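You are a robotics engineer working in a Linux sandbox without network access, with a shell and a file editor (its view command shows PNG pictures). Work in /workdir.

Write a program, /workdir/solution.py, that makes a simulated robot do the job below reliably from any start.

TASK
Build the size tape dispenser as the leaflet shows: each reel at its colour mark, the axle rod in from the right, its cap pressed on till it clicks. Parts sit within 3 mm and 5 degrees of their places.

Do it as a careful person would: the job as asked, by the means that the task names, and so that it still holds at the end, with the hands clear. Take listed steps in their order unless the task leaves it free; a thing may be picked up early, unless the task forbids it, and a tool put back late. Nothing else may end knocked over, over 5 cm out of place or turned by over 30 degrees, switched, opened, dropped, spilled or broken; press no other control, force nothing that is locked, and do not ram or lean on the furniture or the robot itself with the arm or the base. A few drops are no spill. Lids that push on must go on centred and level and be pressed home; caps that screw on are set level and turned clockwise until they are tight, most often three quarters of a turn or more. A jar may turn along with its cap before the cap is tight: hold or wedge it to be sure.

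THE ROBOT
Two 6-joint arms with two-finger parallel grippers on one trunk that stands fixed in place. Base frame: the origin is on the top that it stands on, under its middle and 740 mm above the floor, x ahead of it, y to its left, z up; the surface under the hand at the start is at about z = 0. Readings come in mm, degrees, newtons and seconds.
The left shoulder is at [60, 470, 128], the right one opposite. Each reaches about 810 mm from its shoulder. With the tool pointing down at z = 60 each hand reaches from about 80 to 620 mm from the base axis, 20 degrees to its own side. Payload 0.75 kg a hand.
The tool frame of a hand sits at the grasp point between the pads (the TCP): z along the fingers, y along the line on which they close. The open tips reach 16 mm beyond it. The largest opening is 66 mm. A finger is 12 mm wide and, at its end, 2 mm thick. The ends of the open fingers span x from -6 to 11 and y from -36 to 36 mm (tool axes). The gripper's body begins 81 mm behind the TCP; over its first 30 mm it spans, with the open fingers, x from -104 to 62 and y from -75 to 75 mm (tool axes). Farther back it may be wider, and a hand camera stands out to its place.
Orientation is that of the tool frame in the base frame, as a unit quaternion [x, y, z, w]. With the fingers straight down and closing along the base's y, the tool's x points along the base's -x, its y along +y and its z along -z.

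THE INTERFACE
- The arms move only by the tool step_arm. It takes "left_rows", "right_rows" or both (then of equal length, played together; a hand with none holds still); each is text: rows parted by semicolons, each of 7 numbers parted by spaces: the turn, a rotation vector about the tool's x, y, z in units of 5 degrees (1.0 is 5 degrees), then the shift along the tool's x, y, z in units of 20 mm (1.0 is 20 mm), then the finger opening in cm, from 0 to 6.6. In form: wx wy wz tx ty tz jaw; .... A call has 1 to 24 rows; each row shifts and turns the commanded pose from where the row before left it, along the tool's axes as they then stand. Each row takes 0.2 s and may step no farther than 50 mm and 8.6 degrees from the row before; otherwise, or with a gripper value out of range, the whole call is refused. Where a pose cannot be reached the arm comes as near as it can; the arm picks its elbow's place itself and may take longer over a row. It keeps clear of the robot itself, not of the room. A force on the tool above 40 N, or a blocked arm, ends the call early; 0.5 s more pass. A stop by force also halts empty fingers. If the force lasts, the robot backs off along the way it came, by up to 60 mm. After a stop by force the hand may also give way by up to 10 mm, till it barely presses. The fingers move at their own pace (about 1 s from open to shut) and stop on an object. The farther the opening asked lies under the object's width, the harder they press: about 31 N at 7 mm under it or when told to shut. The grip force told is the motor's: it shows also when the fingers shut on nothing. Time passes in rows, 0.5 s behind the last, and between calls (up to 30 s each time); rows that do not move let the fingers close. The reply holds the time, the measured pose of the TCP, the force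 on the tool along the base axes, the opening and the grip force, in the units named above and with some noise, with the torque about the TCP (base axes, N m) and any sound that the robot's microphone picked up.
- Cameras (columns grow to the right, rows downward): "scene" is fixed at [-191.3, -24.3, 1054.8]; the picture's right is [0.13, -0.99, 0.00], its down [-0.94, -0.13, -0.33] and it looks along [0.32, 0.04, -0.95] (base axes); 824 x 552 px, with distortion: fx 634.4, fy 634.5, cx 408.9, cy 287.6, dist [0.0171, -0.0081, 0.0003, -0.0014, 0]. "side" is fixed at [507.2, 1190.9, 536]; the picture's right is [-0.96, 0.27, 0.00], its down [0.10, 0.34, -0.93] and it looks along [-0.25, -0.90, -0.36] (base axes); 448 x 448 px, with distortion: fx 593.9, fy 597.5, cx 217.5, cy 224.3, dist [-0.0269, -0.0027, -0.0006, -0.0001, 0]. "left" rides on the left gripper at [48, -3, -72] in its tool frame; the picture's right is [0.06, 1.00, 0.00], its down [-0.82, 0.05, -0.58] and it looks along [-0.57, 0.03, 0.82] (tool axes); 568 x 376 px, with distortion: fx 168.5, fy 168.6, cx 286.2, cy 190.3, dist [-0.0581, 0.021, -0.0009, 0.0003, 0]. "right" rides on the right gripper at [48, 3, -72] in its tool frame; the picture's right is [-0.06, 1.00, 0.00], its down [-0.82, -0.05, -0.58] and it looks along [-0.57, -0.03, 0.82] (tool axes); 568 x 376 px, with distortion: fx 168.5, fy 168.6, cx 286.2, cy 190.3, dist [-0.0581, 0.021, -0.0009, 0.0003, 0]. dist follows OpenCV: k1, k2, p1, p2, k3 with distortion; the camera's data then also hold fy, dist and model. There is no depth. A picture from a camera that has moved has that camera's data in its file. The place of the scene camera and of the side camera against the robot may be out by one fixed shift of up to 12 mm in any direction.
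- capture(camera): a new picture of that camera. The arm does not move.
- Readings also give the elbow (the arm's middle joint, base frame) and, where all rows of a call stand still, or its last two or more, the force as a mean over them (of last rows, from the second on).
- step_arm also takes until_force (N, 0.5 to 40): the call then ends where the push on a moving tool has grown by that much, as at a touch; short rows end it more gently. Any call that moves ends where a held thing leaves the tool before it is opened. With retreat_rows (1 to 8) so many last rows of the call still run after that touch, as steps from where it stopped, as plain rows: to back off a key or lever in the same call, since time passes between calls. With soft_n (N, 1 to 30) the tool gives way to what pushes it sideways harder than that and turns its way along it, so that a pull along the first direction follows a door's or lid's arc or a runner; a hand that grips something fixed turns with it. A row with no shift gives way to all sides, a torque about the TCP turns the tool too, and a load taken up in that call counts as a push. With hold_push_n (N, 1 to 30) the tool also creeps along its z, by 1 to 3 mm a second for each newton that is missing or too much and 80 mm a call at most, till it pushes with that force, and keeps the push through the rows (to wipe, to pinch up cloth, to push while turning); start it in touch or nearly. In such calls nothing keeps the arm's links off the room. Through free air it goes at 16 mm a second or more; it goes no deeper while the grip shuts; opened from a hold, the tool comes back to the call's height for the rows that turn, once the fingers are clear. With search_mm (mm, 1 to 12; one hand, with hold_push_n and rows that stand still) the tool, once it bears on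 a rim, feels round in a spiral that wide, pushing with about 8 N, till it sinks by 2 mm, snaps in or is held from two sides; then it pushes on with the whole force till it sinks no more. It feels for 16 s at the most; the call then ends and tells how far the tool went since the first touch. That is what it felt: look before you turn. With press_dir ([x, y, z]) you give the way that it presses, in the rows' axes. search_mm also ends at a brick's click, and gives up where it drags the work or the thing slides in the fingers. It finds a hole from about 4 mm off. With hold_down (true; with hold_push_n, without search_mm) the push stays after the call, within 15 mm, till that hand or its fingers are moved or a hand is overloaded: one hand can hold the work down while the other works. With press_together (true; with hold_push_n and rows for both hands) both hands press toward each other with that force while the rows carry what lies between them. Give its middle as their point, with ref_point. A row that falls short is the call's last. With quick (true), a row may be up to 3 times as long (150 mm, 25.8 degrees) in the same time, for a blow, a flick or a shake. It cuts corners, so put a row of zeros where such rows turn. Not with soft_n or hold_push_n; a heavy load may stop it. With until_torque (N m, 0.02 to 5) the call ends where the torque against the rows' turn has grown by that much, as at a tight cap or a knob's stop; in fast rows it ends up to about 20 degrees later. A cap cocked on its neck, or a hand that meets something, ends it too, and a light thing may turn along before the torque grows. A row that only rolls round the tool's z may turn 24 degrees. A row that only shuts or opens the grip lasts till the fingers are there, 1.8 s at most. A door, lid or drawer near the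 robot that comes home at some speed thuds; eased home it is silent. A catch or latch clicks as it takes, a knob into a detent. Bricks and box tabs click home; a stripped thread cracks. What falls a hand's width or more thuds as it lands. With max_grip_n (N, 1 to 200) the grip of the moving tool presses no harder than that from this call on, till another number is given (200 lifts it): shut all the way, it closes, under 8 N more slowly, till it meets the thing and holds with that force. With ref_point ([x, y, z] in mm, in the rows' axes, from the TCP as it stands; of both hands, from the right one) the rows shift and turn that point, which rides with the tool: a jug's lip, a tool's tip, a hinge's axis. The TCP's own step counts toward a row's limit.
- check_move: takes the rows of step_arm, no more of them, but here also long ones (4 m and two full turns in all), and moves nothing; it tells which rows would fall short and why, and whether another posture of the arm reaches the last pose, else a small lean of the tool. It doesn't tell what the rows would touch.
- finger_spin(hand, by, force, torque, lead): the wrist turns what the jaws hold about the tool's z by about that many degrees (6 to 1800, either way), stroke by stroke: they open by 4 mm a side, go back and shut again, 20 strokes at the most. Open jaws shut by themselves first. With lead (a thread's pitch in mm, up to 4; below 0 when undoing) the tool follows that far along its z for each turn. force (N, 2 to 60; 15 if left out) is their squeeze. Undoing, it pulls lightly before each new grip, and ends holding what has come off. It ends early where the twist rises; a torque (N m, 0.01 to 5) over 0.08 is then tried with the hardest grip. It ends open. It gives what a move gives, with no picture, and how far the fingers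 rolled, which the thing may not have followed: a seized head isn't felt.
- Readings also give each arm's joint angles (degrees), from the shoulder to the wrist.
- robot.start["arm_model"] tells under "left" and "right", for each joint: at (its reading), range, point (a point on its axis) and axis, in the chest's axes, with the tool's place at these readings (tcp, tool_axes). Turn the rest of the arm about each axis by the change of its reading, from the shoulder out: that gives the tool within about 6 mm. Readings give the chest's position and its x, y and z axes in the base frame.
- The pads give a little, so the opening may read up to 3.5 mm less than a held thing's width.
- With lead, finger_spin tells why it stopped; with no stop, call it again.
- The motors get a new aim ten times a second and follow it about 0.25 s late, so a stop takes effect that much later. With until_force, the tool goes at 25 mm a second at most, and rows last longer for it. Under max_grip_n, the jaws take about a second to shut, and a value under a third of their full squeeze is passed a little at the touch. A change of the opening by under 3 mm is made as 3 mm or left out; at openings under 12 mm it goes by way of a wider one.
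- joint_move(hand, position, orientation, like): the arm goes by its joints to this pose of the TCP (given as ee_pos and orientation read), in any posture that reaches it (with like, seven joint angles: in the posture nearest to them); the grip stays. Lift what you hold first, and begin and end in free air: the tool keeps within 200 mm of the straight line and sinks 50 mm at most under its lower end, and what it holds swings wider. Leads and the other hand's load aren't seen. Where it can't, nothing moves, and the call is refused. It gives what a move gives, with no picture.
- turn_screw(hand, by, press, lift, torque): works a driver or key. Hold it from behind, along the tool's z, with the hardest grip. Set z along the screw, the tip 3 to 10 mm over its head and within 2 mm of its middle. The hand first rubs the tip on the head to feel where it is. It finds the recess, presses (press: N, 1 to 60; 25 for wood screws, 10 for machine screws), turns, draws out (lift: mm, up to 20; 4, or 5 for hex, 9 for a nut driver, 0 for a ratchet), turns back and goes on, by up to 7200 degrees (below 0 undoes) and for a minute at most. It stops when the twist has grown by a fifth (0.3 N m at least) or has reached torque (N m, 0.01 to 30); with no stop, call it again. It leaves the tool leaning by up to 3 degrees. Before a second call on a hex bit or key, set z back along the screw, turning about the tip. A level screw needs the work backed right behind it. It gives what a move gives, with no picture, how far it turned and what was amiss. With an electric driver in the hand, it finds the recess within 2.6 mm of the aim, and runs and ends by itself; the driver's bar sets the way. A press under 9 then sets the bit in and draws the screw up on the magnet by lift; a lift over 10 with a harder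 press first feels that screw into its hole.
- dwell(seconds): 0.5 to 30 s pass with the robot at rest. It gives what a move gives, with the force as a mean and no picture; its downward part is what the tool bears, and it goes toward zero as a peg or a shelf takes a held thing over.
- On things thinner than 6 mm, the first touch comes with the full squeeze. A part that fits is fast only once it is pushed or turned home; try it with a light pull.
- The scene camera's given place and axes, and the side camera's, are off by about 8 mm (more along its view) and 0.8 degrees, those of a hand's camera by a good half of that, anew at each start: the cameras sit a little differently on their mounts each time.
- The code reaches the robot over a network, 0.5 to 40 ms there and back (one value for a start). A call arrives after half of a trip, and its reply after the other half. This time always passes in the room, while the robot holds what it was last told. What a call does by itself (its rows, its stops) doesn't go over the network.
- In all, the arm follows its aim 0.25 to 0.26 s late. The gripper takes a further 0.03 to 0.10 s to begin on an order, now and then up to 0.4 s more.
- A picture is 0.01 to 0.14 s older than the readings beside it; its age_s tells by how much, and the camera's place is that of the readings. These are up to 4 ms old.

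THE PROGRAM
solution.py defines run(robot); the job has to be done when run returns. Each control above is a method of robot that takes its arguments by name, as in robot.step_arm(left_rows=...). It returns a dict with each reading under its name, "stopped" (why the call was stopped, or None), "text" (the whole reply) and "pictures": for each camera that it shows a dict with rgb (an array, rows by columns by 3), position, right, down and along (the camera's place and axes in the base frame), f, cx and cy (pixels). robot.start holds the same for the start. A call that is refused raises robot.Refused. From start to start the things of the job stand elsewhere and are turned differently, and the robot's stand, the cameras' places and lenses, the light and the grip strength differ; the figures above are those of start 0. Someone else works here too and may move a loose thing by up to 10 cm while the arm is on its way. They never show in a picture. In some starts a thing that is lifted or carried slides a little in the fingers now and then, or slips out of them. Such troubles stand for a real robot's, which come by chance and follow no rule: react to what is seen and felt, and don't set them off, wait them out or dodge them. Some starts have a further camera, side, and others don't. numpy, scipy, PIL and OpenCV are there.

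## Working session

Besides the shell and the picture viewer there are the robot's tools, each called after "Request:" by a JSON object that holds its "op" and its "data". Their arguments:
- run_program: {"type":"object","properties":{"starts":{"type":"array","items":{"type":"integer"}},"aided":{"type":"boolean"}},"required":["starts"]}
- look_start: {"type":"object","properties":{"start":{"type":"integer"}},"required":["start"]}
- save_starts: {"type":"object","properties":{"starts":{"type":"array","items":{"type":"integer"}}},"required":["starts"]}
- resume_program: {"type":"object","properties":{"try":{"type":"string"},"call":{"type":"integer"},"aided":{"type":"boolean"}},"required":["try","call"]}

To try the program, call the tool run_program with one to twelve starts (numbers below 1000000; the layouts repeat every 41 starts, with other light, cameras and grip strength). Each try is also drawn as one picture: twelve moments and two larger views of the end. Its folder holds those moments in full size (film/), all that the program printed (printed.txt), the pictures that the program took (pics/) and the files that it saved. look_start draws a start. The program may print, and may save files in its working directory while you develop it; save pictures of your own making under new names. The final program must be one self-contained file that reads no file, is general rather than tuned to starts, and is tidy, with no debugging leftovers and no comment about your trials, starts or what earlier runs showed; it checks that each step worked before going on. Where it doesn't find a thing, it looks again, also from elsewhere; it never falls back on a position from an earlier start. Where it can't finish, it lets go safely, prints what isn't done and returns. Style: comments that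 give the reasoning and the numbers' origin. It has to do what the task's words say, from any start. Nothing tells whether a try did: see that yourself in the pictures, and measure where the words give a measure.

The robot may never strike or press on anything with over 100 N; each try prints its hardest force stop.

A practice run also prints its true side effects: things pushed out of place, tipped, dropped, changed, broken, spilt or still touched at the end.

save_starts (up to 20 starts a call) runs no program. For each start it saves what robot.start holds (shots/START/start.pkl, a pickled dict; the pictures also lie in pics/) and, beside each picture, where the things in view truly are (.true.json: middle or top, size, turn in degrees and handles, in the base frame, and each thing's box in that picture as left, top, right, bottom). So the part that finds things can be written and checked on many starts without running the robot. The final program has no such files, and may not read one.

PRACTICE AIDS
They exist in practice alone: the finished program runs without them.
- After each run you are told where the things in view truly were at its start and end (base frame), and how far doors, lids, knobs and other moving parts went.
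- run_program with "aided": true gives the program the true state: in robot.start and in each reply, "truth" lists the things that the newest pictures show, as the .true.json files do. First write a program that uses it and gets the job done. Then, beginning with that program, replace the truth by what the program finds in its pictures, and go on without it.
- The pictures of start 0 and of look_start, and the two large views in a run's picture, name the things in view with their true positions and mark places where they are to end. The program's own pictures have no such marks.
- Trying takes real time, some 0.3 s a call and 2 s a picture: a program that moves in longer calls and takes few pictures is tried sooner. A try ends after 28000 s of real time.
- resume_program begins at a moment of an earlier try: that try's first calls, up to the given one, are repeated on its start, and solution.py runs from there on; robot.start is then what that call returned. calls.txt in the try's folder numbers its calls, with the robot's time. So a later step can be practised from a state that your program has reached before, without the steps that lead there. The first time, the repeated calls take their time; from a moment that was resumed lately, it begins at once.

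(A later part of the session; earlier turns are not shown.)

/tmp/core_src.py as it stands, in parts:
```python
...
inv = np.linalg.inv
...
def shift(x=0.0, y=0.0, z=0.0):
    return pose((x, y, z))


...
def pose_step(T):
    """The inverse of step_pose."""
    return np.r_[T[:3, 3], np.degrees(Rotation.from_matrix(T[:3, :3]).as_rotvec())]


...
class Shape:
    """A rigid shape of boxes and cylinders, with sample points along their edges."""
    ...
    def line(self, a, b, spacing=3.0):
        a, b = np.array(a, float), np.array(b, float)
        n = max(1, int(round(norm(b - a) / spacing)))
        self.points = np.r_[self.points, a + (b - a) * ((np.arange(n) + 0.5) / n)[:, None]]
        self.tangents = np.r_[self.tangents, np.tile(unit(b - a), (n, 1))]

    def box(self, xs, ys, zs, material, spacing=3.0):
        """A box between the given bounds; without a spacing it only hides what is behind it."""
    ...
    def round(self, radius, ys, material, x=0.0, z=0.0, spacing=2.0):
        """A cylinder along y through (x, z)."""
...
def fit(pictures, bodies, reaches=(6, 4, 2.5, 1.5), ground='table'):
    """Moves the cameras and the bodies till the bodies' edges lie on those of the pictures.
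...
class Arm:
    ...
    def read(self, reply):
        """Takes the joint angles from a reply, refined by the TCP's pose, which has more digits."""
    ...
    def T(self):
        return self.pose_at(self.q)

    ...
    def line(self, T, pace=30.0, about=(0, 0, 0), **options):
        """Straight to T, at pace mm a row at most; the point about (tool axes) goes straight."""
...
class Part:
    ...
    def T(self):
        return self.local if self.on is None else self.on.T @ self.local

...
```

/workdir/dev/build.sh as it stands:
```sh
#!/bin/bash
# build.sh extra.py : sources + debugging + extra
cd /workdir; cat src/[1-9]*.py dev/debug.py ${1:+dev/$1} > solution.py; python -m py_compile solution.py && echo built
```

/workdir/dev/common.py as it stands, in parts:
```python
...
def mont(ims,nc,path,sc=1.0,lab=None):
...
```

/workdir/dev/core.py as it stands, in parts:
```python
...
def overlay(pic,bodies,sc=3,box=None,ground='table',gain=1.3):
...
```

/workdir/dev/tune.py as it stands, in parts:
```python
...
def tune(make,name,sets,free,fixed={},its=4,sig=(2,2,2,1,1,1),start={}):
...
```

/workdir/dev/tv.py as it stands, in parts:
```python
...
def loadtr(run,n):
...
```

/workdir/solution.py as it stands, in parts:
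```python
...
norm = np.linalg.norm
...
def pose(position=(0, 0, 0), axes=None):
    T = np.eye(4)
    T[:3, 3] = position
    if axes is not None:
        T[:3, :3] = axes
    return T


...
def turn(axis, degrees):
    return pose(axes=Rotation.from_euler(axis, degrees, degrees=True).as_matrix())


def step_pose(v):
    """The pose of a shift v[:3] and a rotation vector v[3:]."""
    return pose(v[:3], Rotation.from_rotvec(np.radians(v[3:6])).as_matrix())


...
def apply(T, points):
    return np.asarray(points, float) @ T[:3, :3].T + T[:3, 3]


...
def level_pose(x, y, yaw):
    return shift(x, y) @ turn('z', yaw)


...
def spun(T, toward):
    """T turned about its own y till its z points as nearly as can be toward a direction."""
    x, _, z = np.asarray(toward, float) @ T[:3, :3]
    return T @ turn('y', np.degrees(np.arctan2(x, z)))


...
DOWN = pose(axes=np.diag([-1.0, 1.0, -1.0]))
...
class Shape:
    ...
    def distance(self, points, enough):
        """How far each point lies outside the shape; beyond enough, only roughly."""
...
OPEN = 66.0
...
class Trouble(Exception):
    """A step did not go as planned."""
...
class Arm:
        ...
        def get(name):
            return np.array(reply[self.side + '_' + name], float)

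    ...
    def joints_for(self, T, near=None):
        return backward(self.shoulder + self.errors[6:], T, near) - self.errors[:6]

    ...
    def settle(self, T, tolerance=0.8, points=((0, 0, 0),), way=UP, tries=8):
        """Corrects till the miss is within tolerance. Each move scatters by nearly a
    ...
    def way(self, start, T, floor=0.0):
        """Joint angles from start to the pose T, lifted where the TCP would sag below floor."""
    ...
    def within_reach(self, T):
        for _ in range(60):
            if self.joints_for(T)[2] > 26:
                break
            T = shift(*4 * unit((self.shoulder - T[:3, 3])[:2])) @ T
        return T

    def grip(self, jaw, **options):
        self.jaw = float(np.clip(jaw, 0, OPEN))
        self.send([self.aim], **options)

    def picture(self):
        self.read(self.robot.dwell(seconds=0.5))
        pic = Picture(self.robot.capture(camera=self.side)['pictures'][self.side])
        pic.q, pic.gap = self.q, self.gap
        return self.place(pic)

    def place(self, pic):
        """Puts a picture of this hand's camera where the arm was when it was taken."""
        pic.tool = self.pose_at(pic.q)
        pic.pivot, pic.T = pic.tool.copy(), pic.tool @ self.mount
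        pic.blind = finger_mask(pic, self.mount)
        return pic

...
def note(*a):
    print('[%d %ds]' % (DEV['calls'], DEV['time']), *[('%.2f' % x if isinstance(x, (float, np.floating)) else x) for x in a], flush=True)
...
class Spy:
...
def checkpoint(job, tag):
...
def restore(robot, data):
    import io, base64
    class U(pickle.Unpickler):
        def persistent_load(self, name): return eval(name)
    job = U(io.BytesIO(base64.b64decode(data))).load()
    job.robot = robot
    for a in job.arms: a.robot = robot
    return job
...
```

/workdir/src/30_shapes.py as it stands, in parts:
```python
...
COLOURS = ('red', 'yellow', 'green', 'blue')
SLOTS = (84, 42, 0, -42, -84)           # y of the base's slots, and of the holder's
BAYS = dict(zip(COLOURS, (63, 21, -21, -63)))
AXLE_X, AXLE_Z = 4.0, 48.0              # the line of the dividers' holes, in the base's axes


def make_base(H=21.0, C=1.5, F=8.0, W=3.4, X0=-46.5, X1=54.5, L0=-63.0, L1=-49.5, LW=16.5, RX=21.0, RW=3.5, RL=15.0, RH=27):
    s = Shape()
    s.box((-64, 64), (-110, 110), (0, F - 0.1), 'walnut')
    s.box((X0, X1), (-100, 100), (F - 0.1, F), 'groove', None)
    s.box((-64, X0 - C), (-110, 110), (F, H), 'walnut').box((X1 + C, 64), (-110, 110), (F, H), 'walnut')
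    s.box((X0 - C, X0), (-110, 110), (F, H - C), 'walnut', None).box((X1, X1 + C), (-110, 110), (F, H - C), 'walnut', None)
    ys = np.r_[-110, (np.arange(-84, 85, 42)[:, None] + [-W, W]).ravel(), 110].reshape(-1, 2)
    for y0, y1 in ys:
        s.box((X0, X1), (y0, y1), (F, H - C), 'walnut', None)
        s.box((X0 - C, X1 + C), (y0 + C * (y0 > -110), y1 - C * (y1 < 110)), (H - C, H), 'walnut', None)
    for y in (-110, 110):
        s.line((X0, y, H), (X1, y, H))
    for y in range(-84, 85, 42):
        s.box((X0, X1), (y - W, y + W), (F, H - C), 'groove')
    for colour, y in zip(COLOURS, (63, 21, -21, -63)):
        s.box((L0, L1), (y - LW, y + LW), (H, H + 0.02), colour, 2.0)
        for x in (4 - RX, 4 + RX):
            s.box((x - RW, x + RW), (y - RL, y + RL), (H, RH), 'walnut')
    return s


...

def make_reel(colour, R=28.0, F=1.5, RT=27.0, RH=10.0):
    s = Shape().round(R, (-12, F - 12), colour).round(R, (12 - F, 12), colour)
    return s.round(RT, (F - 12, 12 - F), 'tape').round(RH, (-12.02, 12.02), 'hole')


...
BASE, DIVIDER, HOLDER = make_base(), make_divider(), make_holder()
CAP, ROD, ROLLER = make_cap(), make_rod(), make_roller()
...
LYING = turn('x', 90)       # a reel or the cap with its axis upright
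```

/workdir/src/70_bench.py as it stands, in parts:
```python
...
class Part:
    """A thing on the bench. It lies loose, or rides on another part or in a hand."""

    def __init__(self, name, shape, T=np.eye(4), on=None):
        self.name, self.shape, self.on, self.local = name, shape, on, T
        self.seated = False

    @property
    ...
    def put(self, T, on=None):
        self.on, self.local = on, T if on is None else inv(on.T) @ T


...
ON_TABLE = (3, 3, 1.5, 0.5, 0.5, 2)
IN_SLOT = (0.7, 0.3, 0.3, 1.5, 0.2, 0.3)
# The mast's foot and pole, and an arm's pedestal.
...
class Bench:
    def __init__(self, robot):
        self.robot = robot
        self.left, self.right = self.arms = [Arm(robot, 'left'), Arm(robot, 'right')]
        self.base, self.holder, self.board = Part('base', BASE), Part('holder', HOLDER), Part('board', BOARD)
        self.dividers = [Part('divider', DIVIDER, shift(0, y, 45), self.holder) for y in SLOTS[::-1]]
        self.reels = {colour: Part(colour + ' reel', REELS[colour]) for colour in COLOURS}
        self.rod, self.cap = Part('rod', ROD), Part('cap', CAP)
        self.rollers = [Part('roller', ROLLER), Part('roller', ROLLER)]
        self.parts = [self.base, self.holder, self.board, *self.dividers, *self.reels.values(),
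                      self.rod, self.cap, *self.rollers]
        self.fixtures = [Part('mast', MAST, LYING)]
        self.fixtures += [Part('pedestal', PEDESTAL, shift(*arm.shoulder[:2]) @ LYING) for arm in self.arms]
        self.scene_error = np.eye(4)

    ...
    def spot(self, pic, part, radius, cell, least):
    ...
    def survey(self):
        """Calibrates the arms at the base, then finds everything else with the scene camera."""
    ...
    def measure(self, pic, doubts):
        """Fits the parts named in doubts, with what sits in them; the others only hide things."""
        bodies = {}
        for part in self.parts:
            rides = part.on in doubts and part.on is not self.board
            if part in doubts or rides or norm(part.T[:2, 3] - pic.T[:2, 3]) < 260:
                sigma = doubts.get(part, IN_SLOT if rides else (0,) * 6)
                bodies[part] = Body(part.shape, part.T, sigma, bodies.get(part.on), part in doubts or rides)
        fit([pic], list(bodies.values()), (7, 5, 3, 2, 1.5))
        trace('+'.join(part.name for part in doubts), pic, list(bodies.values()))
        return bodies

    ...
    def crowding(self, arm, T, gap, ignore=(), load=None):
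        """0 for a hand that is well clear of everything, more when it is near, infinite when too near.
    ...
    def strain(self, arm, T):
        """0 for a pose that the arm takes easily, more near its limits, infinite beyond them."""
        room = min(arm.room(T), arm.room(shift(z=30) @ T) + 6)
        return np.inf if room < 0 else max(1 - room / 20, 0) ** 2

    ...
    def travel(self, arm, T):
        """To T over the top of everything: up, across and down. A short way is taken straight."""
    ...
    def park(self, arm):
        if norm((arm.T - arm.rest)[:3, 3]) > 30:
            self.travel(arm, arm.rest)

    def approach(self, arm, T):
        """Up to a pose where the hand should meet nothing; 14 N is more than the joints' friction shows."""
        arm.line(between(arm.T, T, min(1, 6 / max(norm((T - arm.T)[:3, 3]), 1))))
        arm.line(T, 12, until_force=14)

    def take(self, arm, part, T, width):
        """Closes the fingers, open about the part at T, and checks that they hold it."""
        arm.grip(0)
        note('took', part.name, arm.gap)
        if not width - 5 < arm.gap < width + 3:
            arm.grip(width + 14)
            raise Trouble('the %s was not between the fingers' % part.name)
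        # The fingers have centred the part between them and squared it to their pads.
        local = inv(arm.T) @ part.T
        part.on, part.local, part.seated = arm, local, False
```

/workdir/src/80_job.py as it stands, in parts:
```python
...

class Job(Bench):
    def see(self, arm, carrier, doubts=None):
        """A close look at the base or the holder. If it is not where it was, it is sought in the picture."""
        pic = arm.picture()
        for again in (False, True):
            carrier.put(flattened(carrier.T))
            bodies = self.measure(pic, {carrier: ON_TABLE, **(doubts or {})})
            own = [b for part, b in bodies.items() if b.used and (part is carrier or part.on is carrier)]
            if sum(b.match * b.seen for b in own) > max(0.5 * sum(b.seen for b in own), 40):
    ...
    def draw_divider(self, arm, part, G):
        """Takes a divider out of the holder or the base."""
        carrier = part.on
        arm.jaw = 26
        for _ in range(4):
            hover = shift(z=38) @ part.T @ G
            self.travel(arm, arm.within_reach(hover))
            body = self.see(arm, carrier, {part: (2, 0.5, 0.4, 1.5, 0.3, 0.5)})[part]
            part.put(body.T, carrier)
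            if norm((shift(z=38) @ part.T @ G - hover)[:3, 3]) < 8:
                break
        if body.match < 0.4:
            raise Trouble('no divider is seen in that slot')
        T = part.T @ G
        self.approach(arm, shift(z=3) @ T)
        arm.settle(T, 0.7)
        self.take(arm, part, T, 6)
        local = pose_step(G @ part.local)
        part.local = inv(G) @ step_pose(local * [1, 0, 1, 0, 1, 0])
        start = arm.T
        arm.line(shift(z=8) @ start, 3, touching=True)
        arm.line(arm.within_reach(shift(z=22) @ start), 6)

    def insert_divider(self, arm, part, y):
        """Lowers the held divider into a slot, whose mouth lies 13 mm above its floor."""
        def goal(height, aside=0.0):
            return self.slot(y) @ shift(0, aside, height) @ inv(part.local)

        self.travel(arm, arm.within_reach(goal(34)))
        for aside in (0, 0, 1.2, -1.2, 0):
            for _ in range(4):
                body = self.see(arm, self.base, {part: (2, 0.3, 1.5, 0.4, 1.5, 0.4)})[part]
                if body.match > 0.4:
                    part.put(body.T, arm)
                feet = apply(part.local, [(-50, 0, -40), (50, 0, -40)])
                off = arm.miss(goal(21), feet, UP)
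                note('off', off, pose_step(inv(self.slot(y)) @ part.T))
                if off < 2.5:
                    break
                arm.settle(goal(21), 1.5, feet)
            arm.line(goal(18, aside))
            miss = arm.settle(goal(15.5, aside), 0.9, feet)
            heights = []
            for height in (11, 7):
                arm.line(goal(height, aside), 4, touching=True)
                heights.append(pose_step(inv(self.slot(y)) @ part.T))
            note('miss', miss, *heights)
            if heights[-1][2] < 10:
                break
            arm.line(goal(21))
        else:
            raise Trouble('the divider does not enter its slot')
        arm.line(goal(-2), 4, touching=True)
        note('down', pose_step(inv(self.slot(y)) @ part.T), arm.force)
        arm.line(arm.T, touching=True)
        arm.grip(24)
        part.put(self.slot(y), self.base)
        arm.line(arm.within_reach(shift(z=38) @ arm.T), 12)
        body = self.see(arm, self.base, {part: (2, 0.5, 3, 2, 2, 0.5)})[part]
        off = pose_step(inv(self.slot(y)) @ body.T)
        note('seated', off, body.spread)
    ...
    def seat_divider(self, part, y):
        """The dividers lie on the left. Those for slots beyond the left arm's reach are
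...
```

View /workdir/v/a.png

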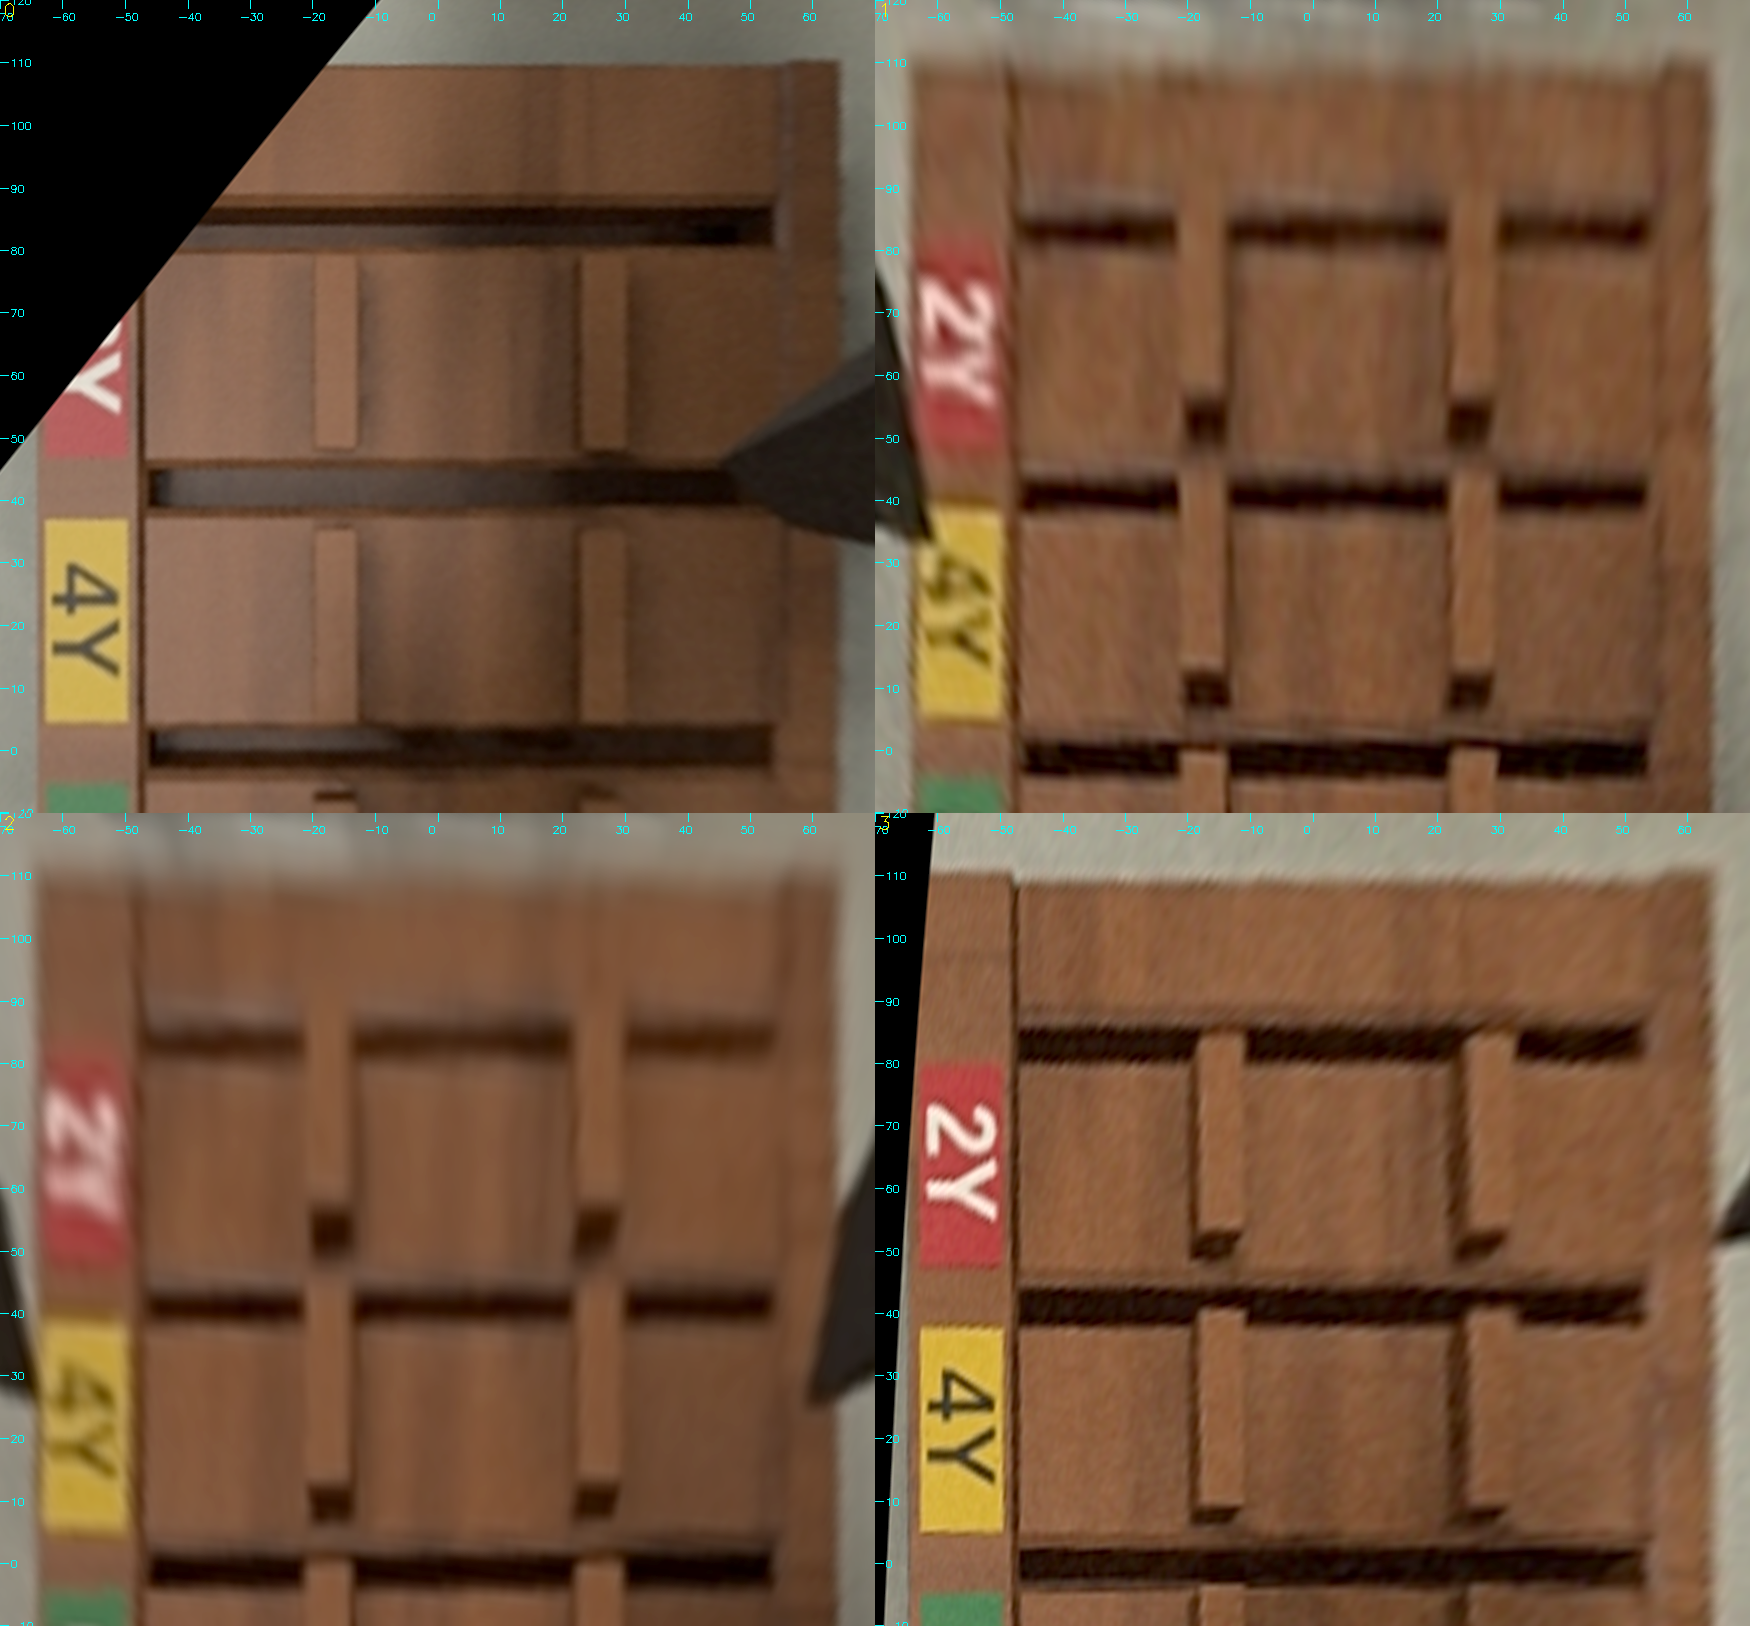

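```bash
cd /workdir; python - <<'E'
s=open('src/30_shapes.py').read()
a=s.index('def make_base');b=s.index('def make_reel')
s=s[:a]+'''def make_base(H=20.0, HR=22.0, C=1.5, CR=2.0, F=10.0, W=3.4, X=50.5, L0=-63.0, L1=-49.5, LW=16.5, RX=21.0, RW=3.5, RL=15.0, RH=27.0):
    """Two rims, the slots with their chamfers, the colour marks and a pair of ribs in each bay."""
    s = Shape()
    x0, x1 = AXLE_X - X, AXLE_X + X
    s.box((-64, 64), (-110, 110), (0, F - 0.1), 'walnut')
    s.box((-64, x0 - CR), (-110, 110), (F, HR), 'walnut').box((x1 + CR, 64), (-110, 110), (F, HR), 'walnut')
    for y0, y1 in np.r_[-110, (np.array(SLOTS)[::-1, None] + [-W, W]).ravel(), 110].reshape(-1, 2):
        s.box((x0, x1), (y0, y1), (F, H - C), 'walnut', None)
        s.box((x0, x1), (y0 + C * (y0 > -110), y1 - C * (y1 < 110)), (H - C, H), 'walnut', None)
    s.box((x0 - CR, x0), (-110, 110), (F, H), 'walnut', None).box((x1, x1 + CR), (-110, 110), (F, H), 'walnut', None)
    for y in (-110, 110):
        s.line((x0, y, H), (x1, y, H))
    for y in SLOTS:
        s.box((x0, x1), (y - W, y + W), (F - 0.1, H - C), 'groove')
    for colour, y in BAYS.items():
        s.box((L0, L1), (y - LW, y + LW), (HR, HR + 0.02), colour, 2.0)
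        for x in (AXLE_X - RX, AXLE_X + RX):
            s.box((x - RW, x + RW), (y - RL, y + RL), (H, RH), 'walnut')
    return s


def make_divider(N0=32.6, N1=41.4, NZ=23.0, C=2.0, TOP=35.0, W=50.0, HR=6.3, TH=3.0):
    """About the middle of its countersunk hole; two notches in its top."""
    s = Shape()
    s.box((-W, W), (-TH, TH), (-40, NZ), 'ply', 2.0)
    for x0, x1 in ((-W, -N1), (-N0, N0), (N1, W)):
        s.box((x0, x1), (-TH, TH), (NZ, TOP - C), 'ply', None)
        s.box((x0 + C, x1 - C), (-TH, TH), (TOP - C, TOP), 'ply', None)
        for y in (-TH, TH):
            s.line((x0 + C, y, TOP), (x1 - C, y, TOP), 2.0)
            for x in (x0, x1):
                s.line((x, y, NZ), (x, y, TOP - C), 2.0)
        for x in (x0, x1):
            s.line((x, -TH, TOP - C), (x, TH, TOP - C), 1.5)
    return s.round(HR, (-TH - 0.02, TH + 0.02), 'hole')


def make_holder(X=30.0, W=6.0, H=17.0, P=5.0, G=3.5, E=103.0, L=110.0, B=55.0):
    s = Shape().box((-B, B), (-L, L), (0, P), 'rack')
    for y0, y1 in np.r_[-E, (np.array(SLOTS)[::-1, None] + [-G, G]).ravel(), E].reshape(-1, 2):
        for x in (-X, X):
            s.box((x - W, x + W), (y0, y1), (P, H), 'rack')
    return s


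'''+s[b:]
s=s.replace("AXLE_X, AXLE_Z = 4.0, 48.0","AXLE_X, AXLE_Z = 4.0, 50.0")
open('src/30_shapes.py','w').write(s)
E
cd dev; cat > t2.py <<'E'
from tune import *
sets=[loadtr(r,n)[:2] for r in ('013_start8','013_start3') for n in list(range(1,17))+[18,19,20]]
tune(make_base,'BASE',sets,['H','HR','C','CR','W','X','L0','L1','LW','RX','RW','RL','RH'],its=4)
sets=[]
for r in ('013_start8','013_start3'):
  for n in range(17,31):
    p,b,d=loadtr(r,n)
    if 'holder' in d['tag']: sets.append((p,b))
tune(make_divider,'DIVIDER',sets,['N0','N1','NZ','C','TOP','W','HR','TH'],its=3)
tune(make_holder,'HOLDER',sets,['X','W','H','G','E','L','B'],its=6)
mont([overlay(p[0],b,2,(0,0,568,300)) for p,b in sets[2:6]],2,'a.png',.8)
E
python t2.py
```

```text
38 0.776 {'H': 19.68, 'HR': 20.91, 'C': 0.44, 'CR': 0.82, 'W': 3.37, 'X': 51.46, 'L0': -62.71, 'L1': -49.41, 'LW': 16.5, 'RX': 20.69, 'RW': 3.37, 'RL': 15.0, 'RH': 25.87}
38 0.887 {'H': 19.17, 'HR': 20.31, 'C': 0.21, 'CR': 0.29, 'W': 3.34, 'X': 51.35, 'L0': -62.65, 'L1': -49.35, 'LW': 16.5, 'RX': 20.65, 'RW': 3.3, 'RL': 14.91, 'RH': 25.26}
38 0.878 {'H': 18.73, 'HR': 19.85, 'C': 0.2, 'CR': 0.24, 'W': 3.31, 'X': 51.39, 'L0': -62.63, 'L1': -49.33, 'LW': 16.5, 'RX': 20.65, 'RW': 3.27, 'RL': 14.87, 'RH': 24.8}
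38 0.875 {'H': 18.37, 'HR': 19.49, 'C': 0.21, 'CR': 0.21, 'W': 3.31, 'X': 51.45, 'L0': -62.62, 'L1': -49.32, 'LW': 16.5, 'RX': 20.65, 'RW': 3.26, 'RL': 14.86, 'RH': 24.43}
[0.25 0.25 0.04 0.08 0.01 0.06 0.02 0.02 1.83 0.02 0.02 0.03 0.26]
26 0.879 {'N0': 32.62, 'N1': 41.32, 'NZ': 22.62, 'C': 2.09, 'TOP': 34.73, 'W': 49.97, 'HR': 6.19, 'TH': 3.12}
26 0.897 {'N0': 32.64, 'N1': 41.34, 'NZ': 22.56, 'C': 2.1, 'TOP': 34.66, 'W': 49.99, 'HR': 6.16, 'TH': 3.12}
26 0.901 {'N0': 32.65, 'N1': 41.35, 'NZ': 22.53, 'C': 2.09, 'TOP': 34.63, 'W': 50.0, 'HR': 6.14, 'TH': 3.12}
[0.12 0.14 0.21 0.22 0.21 0.14 0.1  0.02]
7 0.808 {'X': 29.99, 'W': 6.14, 'H': 18.11, 'G': 3.27, 'E': 104.82, 'L': 109.89, 'B': 55.37}
7 0.857 {'X': 30.0, 'W': 6.16, 'H': 18.24, 'G': 3.33, 'E': 104.94, 'L': 109.86, 'B': 55.41}
7 0.852 {'X': 30.01, 'W': 6.16, 'H': 18.28, 'G': 3.33, 'E': 104.92, 'L': 109.86, 'B': 55.42}
7 0.854 {'X': 30.01, 'W': 6.15, 'H': 18.3, 'G': 3.33, 'E': 104.91, 'L': 109.83, 'B': 55.41}
7 0.854 {'X': 30.01, 'W': 6.15, 'H': 18.3, 'G': 3.33, 'E': 104.9, 'L': 109.81, 'B': 55.4}
7 0.853 {'X': 30.01, 'W': 6.15, 'H': 18.31, 'G': 3.33, 'E': 104.9, 'L': 109.8, 'B': 55.4}
[0.05 0.05 0.18 0.08 0.16 0.16 0.09]
```

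View /workdir/v/a.png

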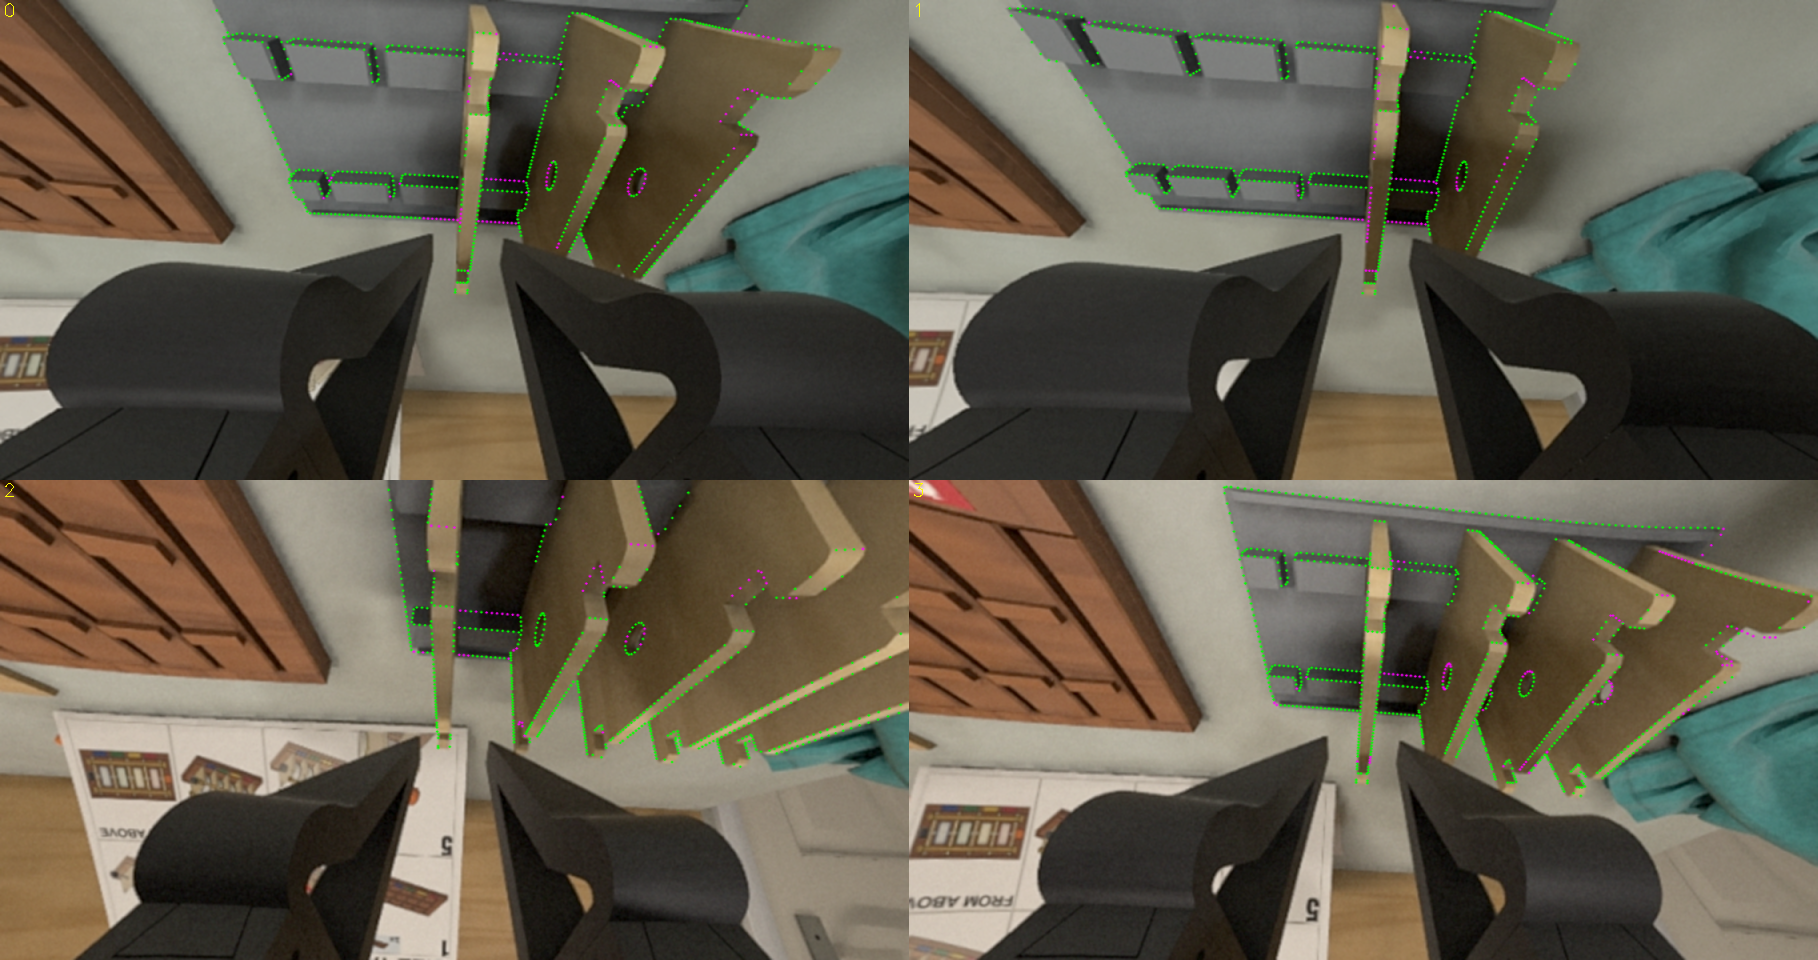

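```bash
cd /workdir; python - <<'E'
import re
s=open('src/30_shapes.py').read()
s=re.sub(r'def make_base\(.*\):','def make_base(H=20.9, HR=22.0, C=0.2, CR=0.2, F=10.5, W=3.3, X=51.3, L0=-62.6, L1=-49.3, LW=16.5, RX=20.65, RW=3.25, RL=14.9, RH=27.0):',s)
s=re.sub(r'def make_divider\(.*\):','def make_divider(N0=32.65, N1=41.35, NZ=22.9, C=2.1, TOP=35.0, W=50.0, HR=6.15, TH=3.1):',s)
s=re.sub(r'def make_holder\(.*\):','def make_holder(X=30.0, W=6.15, H=18.3, P=5.0, G=3.3, E=105.0, L=110.0, B=55.0):',s)
open('src/30_shapes.py','w').write(s)
E
cd dev; cat > t2.py <<'E'
from tune import *
for r,ns in (('013_start8',(20,24,28,30,31)),('013_start3',(20,24,30,34,38))):
  for n in ns:
    p,b,d=loadtr(r,n)
    if 'base' not in d['tag']: continue
    base=b[0];base.sigma=np.array([2,2,2,1,1,1.])
    D=[x for x in b if x.name=='DIVIDER' and x.on is base]
    for x in D: x.sigma=np.array([1,.3,4,1,.3,.3]);x.T=x.T@shift(z=2)
    fit(p,b,(4,3,2,1.5,1.5))
    print(n,round(base.match,2),base.T[2,3].round(1),[(pose_step(inv(base.T)@x.T)[[0,2]],round(x.match,2)) for x in D])
E
python t2.py
```

```text
20 0.84 -0.5 [(array([ 3.88, 50.79]), np.float64(0.9))]
24 0.76 -1.0 [(array([ 4.49, 49.45]), np.float64(0.68)), (array([ 3.9 , 51.18]), np.float64(0.88))]
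28 0.78 -1.5 [(array([ 4.14, 50.5 ]), np.float64(0.71)), (array([ 4.32, 50.67]), np.float64(0.59)), (array([ 4.32, 49.45]), np.float64(0.85))]
30 0.66 -0.5 [(array([ 3.91, 50.12]), np.float64(0.74)), (array([ 4.39, 49.94]), np.float64(0.83)), (array([ 4.49, 49.89]), np.float64(0.74))]
31 0.64 -0.9 [(array([ 4.  , 50.63]), np.float64(0.85)), (array([ 4.25, 50.71]), np.float64(0.78)), (array([ 4.31, 50.66]), np.float64(0.55))]
20 0.88 0.1 [(array([ 3.95, 48.97]), np.float64(0.64))]
24 0.86 -0.7 [(array([ 3.69, 49.42]), np.float64(0.74)), (array([ 3.62, 50.5 ]), np.float64(0.71))]
30 0.81 -1.0 [(array([ 3.64, 49.76]), np.float64(0.76)), (array([ 3.94, 50.21]), np.float64(0.71)), (array([ 3.97, 51.22]), np.float64(0.81))]
34 0.8 -1.1 [(array([ 3.46, 50.74]), np.float64(0.72)), (array([ 3.77, 50.76]), np.float64(0.81)), (array([ 4.45, 50.48]), np.float64(0.53)), (array([ 3.65, 50.77]), np.float64(0.75))]
38 0.72 -1.1 [(array([ 3.73, 50.39]), np.float64(0.9)), (array([ 4.09, 50.48]), np.float64(0.89)), (array([ 4.4 , 50.52]), np.float64(0.74)), (array([ 3.78, 50.34]), np.float64(0.59)), (array([ 3.44, 50.54]), np.float64(0.69))]
```

```bash
cd /workdir; python - <<'E'
s=open('src/30_shapes.py').read()
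s=s.replace("AXLE_X, AXLE_Z = 4.0, 50.0","AXLE_X, AXLE_Z = 4.0, 50.4")
open('src/30_shapes.py','w').write(s)
s=open('src/70_bench.py').read()
a=s.index('    def take(self')
s=s[:a]+'''    # ----- picking up and setting down -----

    def take(self, arm, part, width):
        """Closes the fingers, which stand open about the part, and checks that they hold it."""
        arm.grip(0)
        note('took', part.name, arm.gap)
        if not width - 5 < arm.gap < width + 3:
            arm.grip(width + 14)
            raise Trouble('the %s was not between the fingers' % part.name)
        # The pads have centred the part and squared it. A round part's x is now counted
        # along the closing line, so that its z points toward the hand.
        local, k = inv(arm.T) @ part.T, 1
        if part.shape is not DIVIDER:
            across = np.cross(local[:3, 1], (0, 1, 0))
            local, k = spun(local, across * -np.sign(across[2] + 1e-9)), 0
        squaring = step_pose(np.r_[0, 0, 0, np.degrees(np.cross(local[:3, k], (0, np.sign(local[1, k]), 0)))])
        part.on, part.local, part.seated = arm, pose(local[:3, 3] * [1, 0, 1], (squaring @ local)[:3, :3]), False
        part.width = arm.gap

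    def check_hold(self, arm, part):
        """Measures how the part lies in the hand."""
        body = self.measure(arm.picture(), {part: IN_HAND})[part]
        note('hold', pose_step(inv(part.T) @ body.T), body.spread)
        if body.match > 0.45:
            part.put(body.T, arm)

    def sight(self, arm, part):
        """A close look at a loose part, which may have been moved by up to 100 mm."""
        pic = arm.picture()
        if self.spot(pic, part, 125, 2, 0.2):
            body = self.measure(pic, {part: LOOSE})[part]
            if body.match > 0.45:
                note('sight', part.name, body.T[:3, 3], body.T[:3, 1], body.spread)
                return part.put(body.T)
        raise Trouble('the %s is not where it was' % part.name)

    def effort(self, arm, poses, gap, ignore=(), load=None):
        """The cost of taking these poses one after another: strain, crowding and twist of the wrist."""
        cost = sum(self.strain(arm, T) for T in poses)
        if cost < np.inf:
            q = np.array([arm.joints_for(T) for T in poses])
            if np.abs(np.diff(q, axis=0)).max(initial=0) > 80:
                return np.inf
            cost += 0.15 * norm(q[0, [3, 5]] / 120) ** 2
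            cost += sum(self.crowding(arm, T, gap, ignore, load) for T in poses)
        return cost

    def choose(self, arm, part, grasps, at=None):
        """Of the grasps (tool poses in the part's axes, each with a cost) the best and its whole cost."""
        at = part.T if at is None else at
        best = None, np.inf
        for G, cost in grasps:
            if cost < best[1]:
                cost += self.effort(arm, [at @ G], min(part.width + 22, OPEN), [part])
                best = (G, cost) if cost < best[1] else best
        return best

    def fetch(self, arm, part, grasps):
        """Looks at a loose part from above the best grasp, picks it up and measures how it is held."""
        G = None
        for _ in range(5):
            if G is None or np.isinf(self.choose(arm, part, [(G, 0)])[1]):
                G = self.choose(arm, part, grasps)[0]
            if G is None:
                raise Trouble('there is no room to grasp the %s' % part.name)
            arm.jaw, before = OPEN, part.T @ G
            self.travel(arm, arm.within_reach(shift(z=50) @ before))
            self.sight(arm, part)
            T = part.T @ G
            if norm((T - before)[:3, 3]) < 15 and self.choose(arm, part, [(G, 0)])[1] < np.inf:
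                break
        else:
            raise Trouble('the %s does not stay in view' % part.name)
        arm.jaw = min(part.width + 22, OPEN)
        arm.line(arm.within_reach(shift(z=42) @ T))
        self.approach(arm, shift(z=3) @ T)
        arm.settle(T, 1.0)
        self.take(arm, part, part.width)
        arm.line(arm.within_reach(shift(z=35) @ arm.T), 10)
        self.check_hold(arm, part)

    def lower(self, arm, part, P):
        """Lowers the held part till it rests at P, then takes the push off it."""
        T = P @ inv(part.local)
        self.approach(arm, shift(z=7) @ T)
        arm.settle(shift(z=4) @ T, 1.0, [part.local[:3, 3]])
        arm.line(shift(z=-2) @ T, 3, touching=True)
        note('lowered', pose_step(inv(P) @ part.T), arm.force)
        arm.line(arm.T, touching=True)

    def set_down(self, arm, part, P):
        """Sets the held part on the table at P and opens the fingers."""
        self.travel(arm, arm.within_reach(shift(z=30) @ P @ inv(part.local)))
        self.check_hold(arm, part)
        self.lower(arm, part, P)
        arm.grip(part.width + 22)
        part.put(pose(np.r_[part.T[:2, 3], P[2, 3]], P[:3, :3]))

    def free_place(self, part, near, poses, cost_of):
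        """The best pose for the part on the bare table, of those that poses(x, y) offers.
        The grid keeps between the mast and the leaflet and inside the arms' pedestals."""
        grid = np.array([(x, y, 10.0) for x in range(110, 421, 25) for y in range(-450, 451, 25)])
        for other in self.parts + self.fixtures:
            if other is not part:
                grid = grid[other.shape.distance(apply(inv(other.T), grid), 60) > 48]
        found = []
        for x, y, _ in sorted(grid, key=lambda p: norm(p[:2] - near)):
            cost, P = cost_of(poses(x, y))
            if cost < np.inf:
                found.append((cost + norm(np.subtract((x, y), near)) / 400, P))
            if len(found) == 6:
                break
        if not found:
            raise Trouble('there is no free place for the %s' % part.name)
        return min(found, key=lambda entry: entry[0])[1]
'''
s=s.replace('''        part.width = arm.gap
''','')
s=s.replace('''    def __init__(self, name, shape, T=np.eye(4), on=None):
        self.name, self.shape, self.on, self.local = name, shape, on, T
        self.seated = False
''','''    def __init__(self, name, shape, T=np.eye(4), on=None, width=0.0):
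        self.name, self.shape, self.on, self.local = name, shape, on, T
        self.width, self.seated = width, False
''').replace("Part('divider', DIVIDER, shift(0, y, 45), self.holder)","Part('divider', DIVIDER, shift(0, y, 45), self.holder, 6)").replace("REELS[colour]) for","REELS[colour], width=55) for").replace("Part('rod', ROD), Part('cap', CAP)","Part('rod', ROD, width=8), Part('cap', CAP, width=22)").replace("[Part('roller', ROLLER), Part('roller', ROLLER)]","[Part('roller', ROLLER, width=8) for _ in range(2)]")
s=s.replace('''IN_SLOT =''','''LOOSE = (4, 4, 4, 7, 0, 7)
IN_HAND = (0.4, 3, 3, 5, 0, 1)
IN_SLOT =''')
s=s.replace('''                sigma = doubts.get(part, IN_SLOT if rides else (0,) * 6)
''','''                sigma = doubts.get(part, (0,) * 6 if not rides else IN_SLOT if part.shape is DIVIDER else IN_BAY)
''').replace('''IN_SLOT =''','''IN_BAY = (0.5, 1, 0.5, 0.5, 0, 0.5)
IN_SLOT =''')
open('src/70_bench.py','w').write(s)
s=open('src/80_job.py').read()
s=s.replace('''        self.take(arm, part, T, 6)
        local = pose_step(G @ part.local)
        part.local = inv(G) @ step_pose(local * [1, 0, 1, 0, 1, 0])
''','''        self.take(arm, part, part.width)
''').replace("13 mm above","10.5 mm above").replace("goal(21)","goal(18.5)").replace("goal(18, aside)","goal(15.5, aside)").replace("settle(goal(15.5, aside)","settle(goal(13, aside)").replace("in (11, 7)","in (8.5, 4.5)").replace("heights[-1][2] < 10","heights[-1][2] < 7.5").replace("goal(34)","goal(30)").replace("goal(-2)","goal(-3)")
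s=s.replace('''class Job(Bench):''','''def end_grasps(tilts, past, preferred=0):
    """For a round part that stands on end: from all sides, tilted from its axis. With a tilt
    below 0 the camera is on the low side. The fingertips reach this far past its middle."""
    return [(inv(LYING) @ turn('z', yaw) @ turn('y', tilt) @ DOWN @ shift(-3, 0, past - 16), ((tilt - preferred) / 60) ** 2)
            for tilt in tilts for yaw in range(0, 360, 20)]


def side_grasp(y, side, tilt, past, x=3.0):
    """For a round part that lies level: from above, y along it, the camera toward -side * y."""
    return shift(y=y) @ turn('z', 90 * side) @ turn('y', tilt) @ DOWN @ shift(-x, 0, past - 16)


SLANTED = end_grasps([-46], 5, -46)
ANYHOW = end_grasps([0, -15, 15, -30, 30, -46], 6)


class Job(Bench):''')
s+='''
    # ----- reels -----

    def fetch_slanted(self, arm, part):
        """Takes a part that stands on end with the hand slanted by 46 degrees, so that a quarter
        turn lays its axis level. If there is no room for that, it is first carried to a free place."""
        if self.choose(arm, part, SLANTED)[1] > 2.0:
            helper = min(self.arms, key=lambda a: self.choose(a, part, ANYHOW)[1])
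            self.park(self.other(helper))
            self.fetch(helper, part, ANYHOW)
            up = np.sign(part.T[2, 1])
            height = part.shape.points[:, 1].max()

            def cost_of(poses):
                costs = [self.effort(helper, [P @ inv(part.local)], OPEN) for P in poses]
                P = poses[int(np.argmin(costs))]
                return min(costs) + (self.choose(arm, part, SLANTED, pose(P[:3, 3]) @ LYING)[1] if min(costs) < np.inf else 0), P

            P = self.free_place(part, (170, 70) if arm is not helper else (190, 260 * arm.sign),
                                lambda x, y: [shift(x, y, height) @ turn('z', yaw) @ turn('x', 90 * up)
                                              for yaw in range(0, 360, 30)], cost_of)
            self.set_down(helper, part, P)
            part.put(pose(part.T[:3, 3]) @ LYING)
            helper.line(helper.within_reach(shift(z=40) @ helper.T), 12)
        self.park(self.other(arm))
        self.fetch(arm, part, SLANTED)

    def bay(self, colour):
        return self.base.T @ shift(AXLE_X, BAYS[colour], 49)

    def upright_hold(self, arm, colour):
        """The best way to stand a reel in its bay: the cost, and the reel's pose there. The fingers
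        pass before and behind the reel; the hand may lean a little toward the robot for more reach."""
        options = [self.bay(colour) @ turn('y', -lean) @ turn('z', yaw) for lean in (0, 8, 16) for yaw in (0, 180)]
        costs = [self.effort(arm, [shift(z=25) @ P @ REEL_GRASP], OPEN, self.parts) + (1 - P[2, 2]) * 15 for P in options]
        return min(costs), options[int(np.argmin(costs))]

    def stand_reel(self, arm, part):
        """Stands the held reel on the table and, with the open fingers keeping it from
        rolling off, swings the hand upright about it and takes it again."""
        side = np.sign(part.local[0, 1])
        G = side_grasp(0, side, 0, 2.5, 0.5)

        def cost_of(poses):
            costs = [self.effort(arm, [P @ inv(part.local), P @ G], OPEN) for P in poses]
            return min(costs), poses[int(np.argmin(costs))]

        P = self.free_place(part, (200, 230 * arm.sign),
                            lambda x, y: [level_pose(x, y, yaw) @ shift(z=28) for yaw in range(0, 360, 30)], cost_of)
        self.set_down(arm, part, P)
        arm.line(shift(z=2) @ part.T @ G, 14, about=inv(G)[:3, 3])
        body = self.measure(arm.picture(), {part: (4, 2, 1.5, 1, 0, 3)})[part]
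        note('stood', pose_step(inv(part.T) @ body.T))
        if body.match < 0.45:
            raise Trouble('the %s did not stand' % part.name)
        part.put(body.T)
        arm.settle(part.T @ G, 0.9, [inv(G)[:3, 3]])
        self.take(arm, part, part.width)
        arm.line(shift(z=25) @ arm.T, 10)

    def seat_reel(self, colour):
        part = self.reels[colour]
        arm = min(self.arms, key=lambda a: self.upright_hold(a, colour)[0] + 0.3 * (a is self.left))
        self.fetch_slanted(arm, part)
        self.stand_reel(arm, part)
        if part.local[0, 1] * inv(REEL_GRASP)[0, 1] < 0:
            part.local = part.local @ turn('z', 180)

        def goal(height):
            return shift(z=height) @ self.upright_hold(arm, colour)[1] @ inv(part.local)

        # At 70 mm the reel is just above the dividers; at 35 it hangs between them, still clear of the ribs.
        self.travel(arm, arm.within_reach(goal(72)))
        for height in (68, 25):
            body = self.see(arm, self.base, {part: IN_HAND})[part]
            note('hold', pose_step(inv(part.T) @ body.T), 'at', pose_step(inv(self.bay(colour)) @ body.T))
            if body.match > 0.45:
                part.put(body.T, arm)
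            if height > 50:
                arm.settle(arm.within_reach(goal(height)), 1.5, [part.local[:3, 3]])
                self.approach(arm, goal(25))
        self.lower(arm, part, self.upright_hold(arm, colour)[1])
        arm.grip(OPEN)
        part.put(self.bay(colour), self.base)
        arm.line(arm.within_reach(shift(z=45) @ arm.T), 10)
        body = self.see(arm, self.base, {part: (2, 3, 3, 3, 0, 3)})[part]
        note('seated', pose_step(inv(self.bay(colour)) @ body.T), body.spread)
        part.seated = True
'''
s=s.replace("SLANTED = end","REEL_GRASP = side_grasp(0, 1, 0, 2.5, 0.5)\nSLANTED = end")
s=s.replace('''        side = np.sign(part.local[0, 1])
        G = side_grasp(0, side, 0, 2.5, 0.5)
''','''        G = REEL_GRASP
        # A reel is the same from both ends, so its y may be counted either way.
        if part.local[0, 1] * inv(G)[0, 1] < 0:
            part.local = part.local @ turn('z', 180)
''').replace('''        if part.local[0, 1] * inv(REEL_GRASP)[0, 1] < 0:
            part.local = part.local @ turn('z', 180)
''','')
open('src/80_job.py','w').write(s)
E
cat > dev/run1.py <<'E'
def run(robot):
    robot=Spy(robot)
    if 'STATE' in globals(): job=restore(robot,STATE)
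    else:
        job=Job(robot);job.survey();checkpoint(job,'survey')
    try:
        for part,y in zip(job.dividers,SLOTS[::-1]):
            if not part.seated: job.seat_divider(part,y);checkpoint(job,'div')
        for c in COLOURS:
            if not job.reels[c].seated: job.seat_reel(c);checkpoint(job,c)
        for a in job.arms: job.park(a)
    except Trouble as e: note('TROUBLE',e)
E
cat > dev/resume.sh <<'E'
#!/bin/bash
# resume.sh extra.py checkpoint.pkl
cd /workdir; dev/build.sh $1; echo "STATE = '$(base64 -w0 $2)'" >> solution.py; echo "DEV['calls'] = $((10#$(basename $2 | cut -d_ -f2)))" >> solution.py
E
chmod +x dev/resume.sh; dev/build.sh run1.py; head -5 runs/013_start3/calls.txt | cut -c1-150; tail -3 runs/013_start3/calls.txt | cut -c1-150
```

```text
built
1 1.3 s step_arm
2 5.2 s step_arm
3 5.9 s step_arm
4 7.8 s step_arm
5 7.9 s capture
219 300.3 s capture
220 303.7 s step_arm
221 307.6 s step_arm
```

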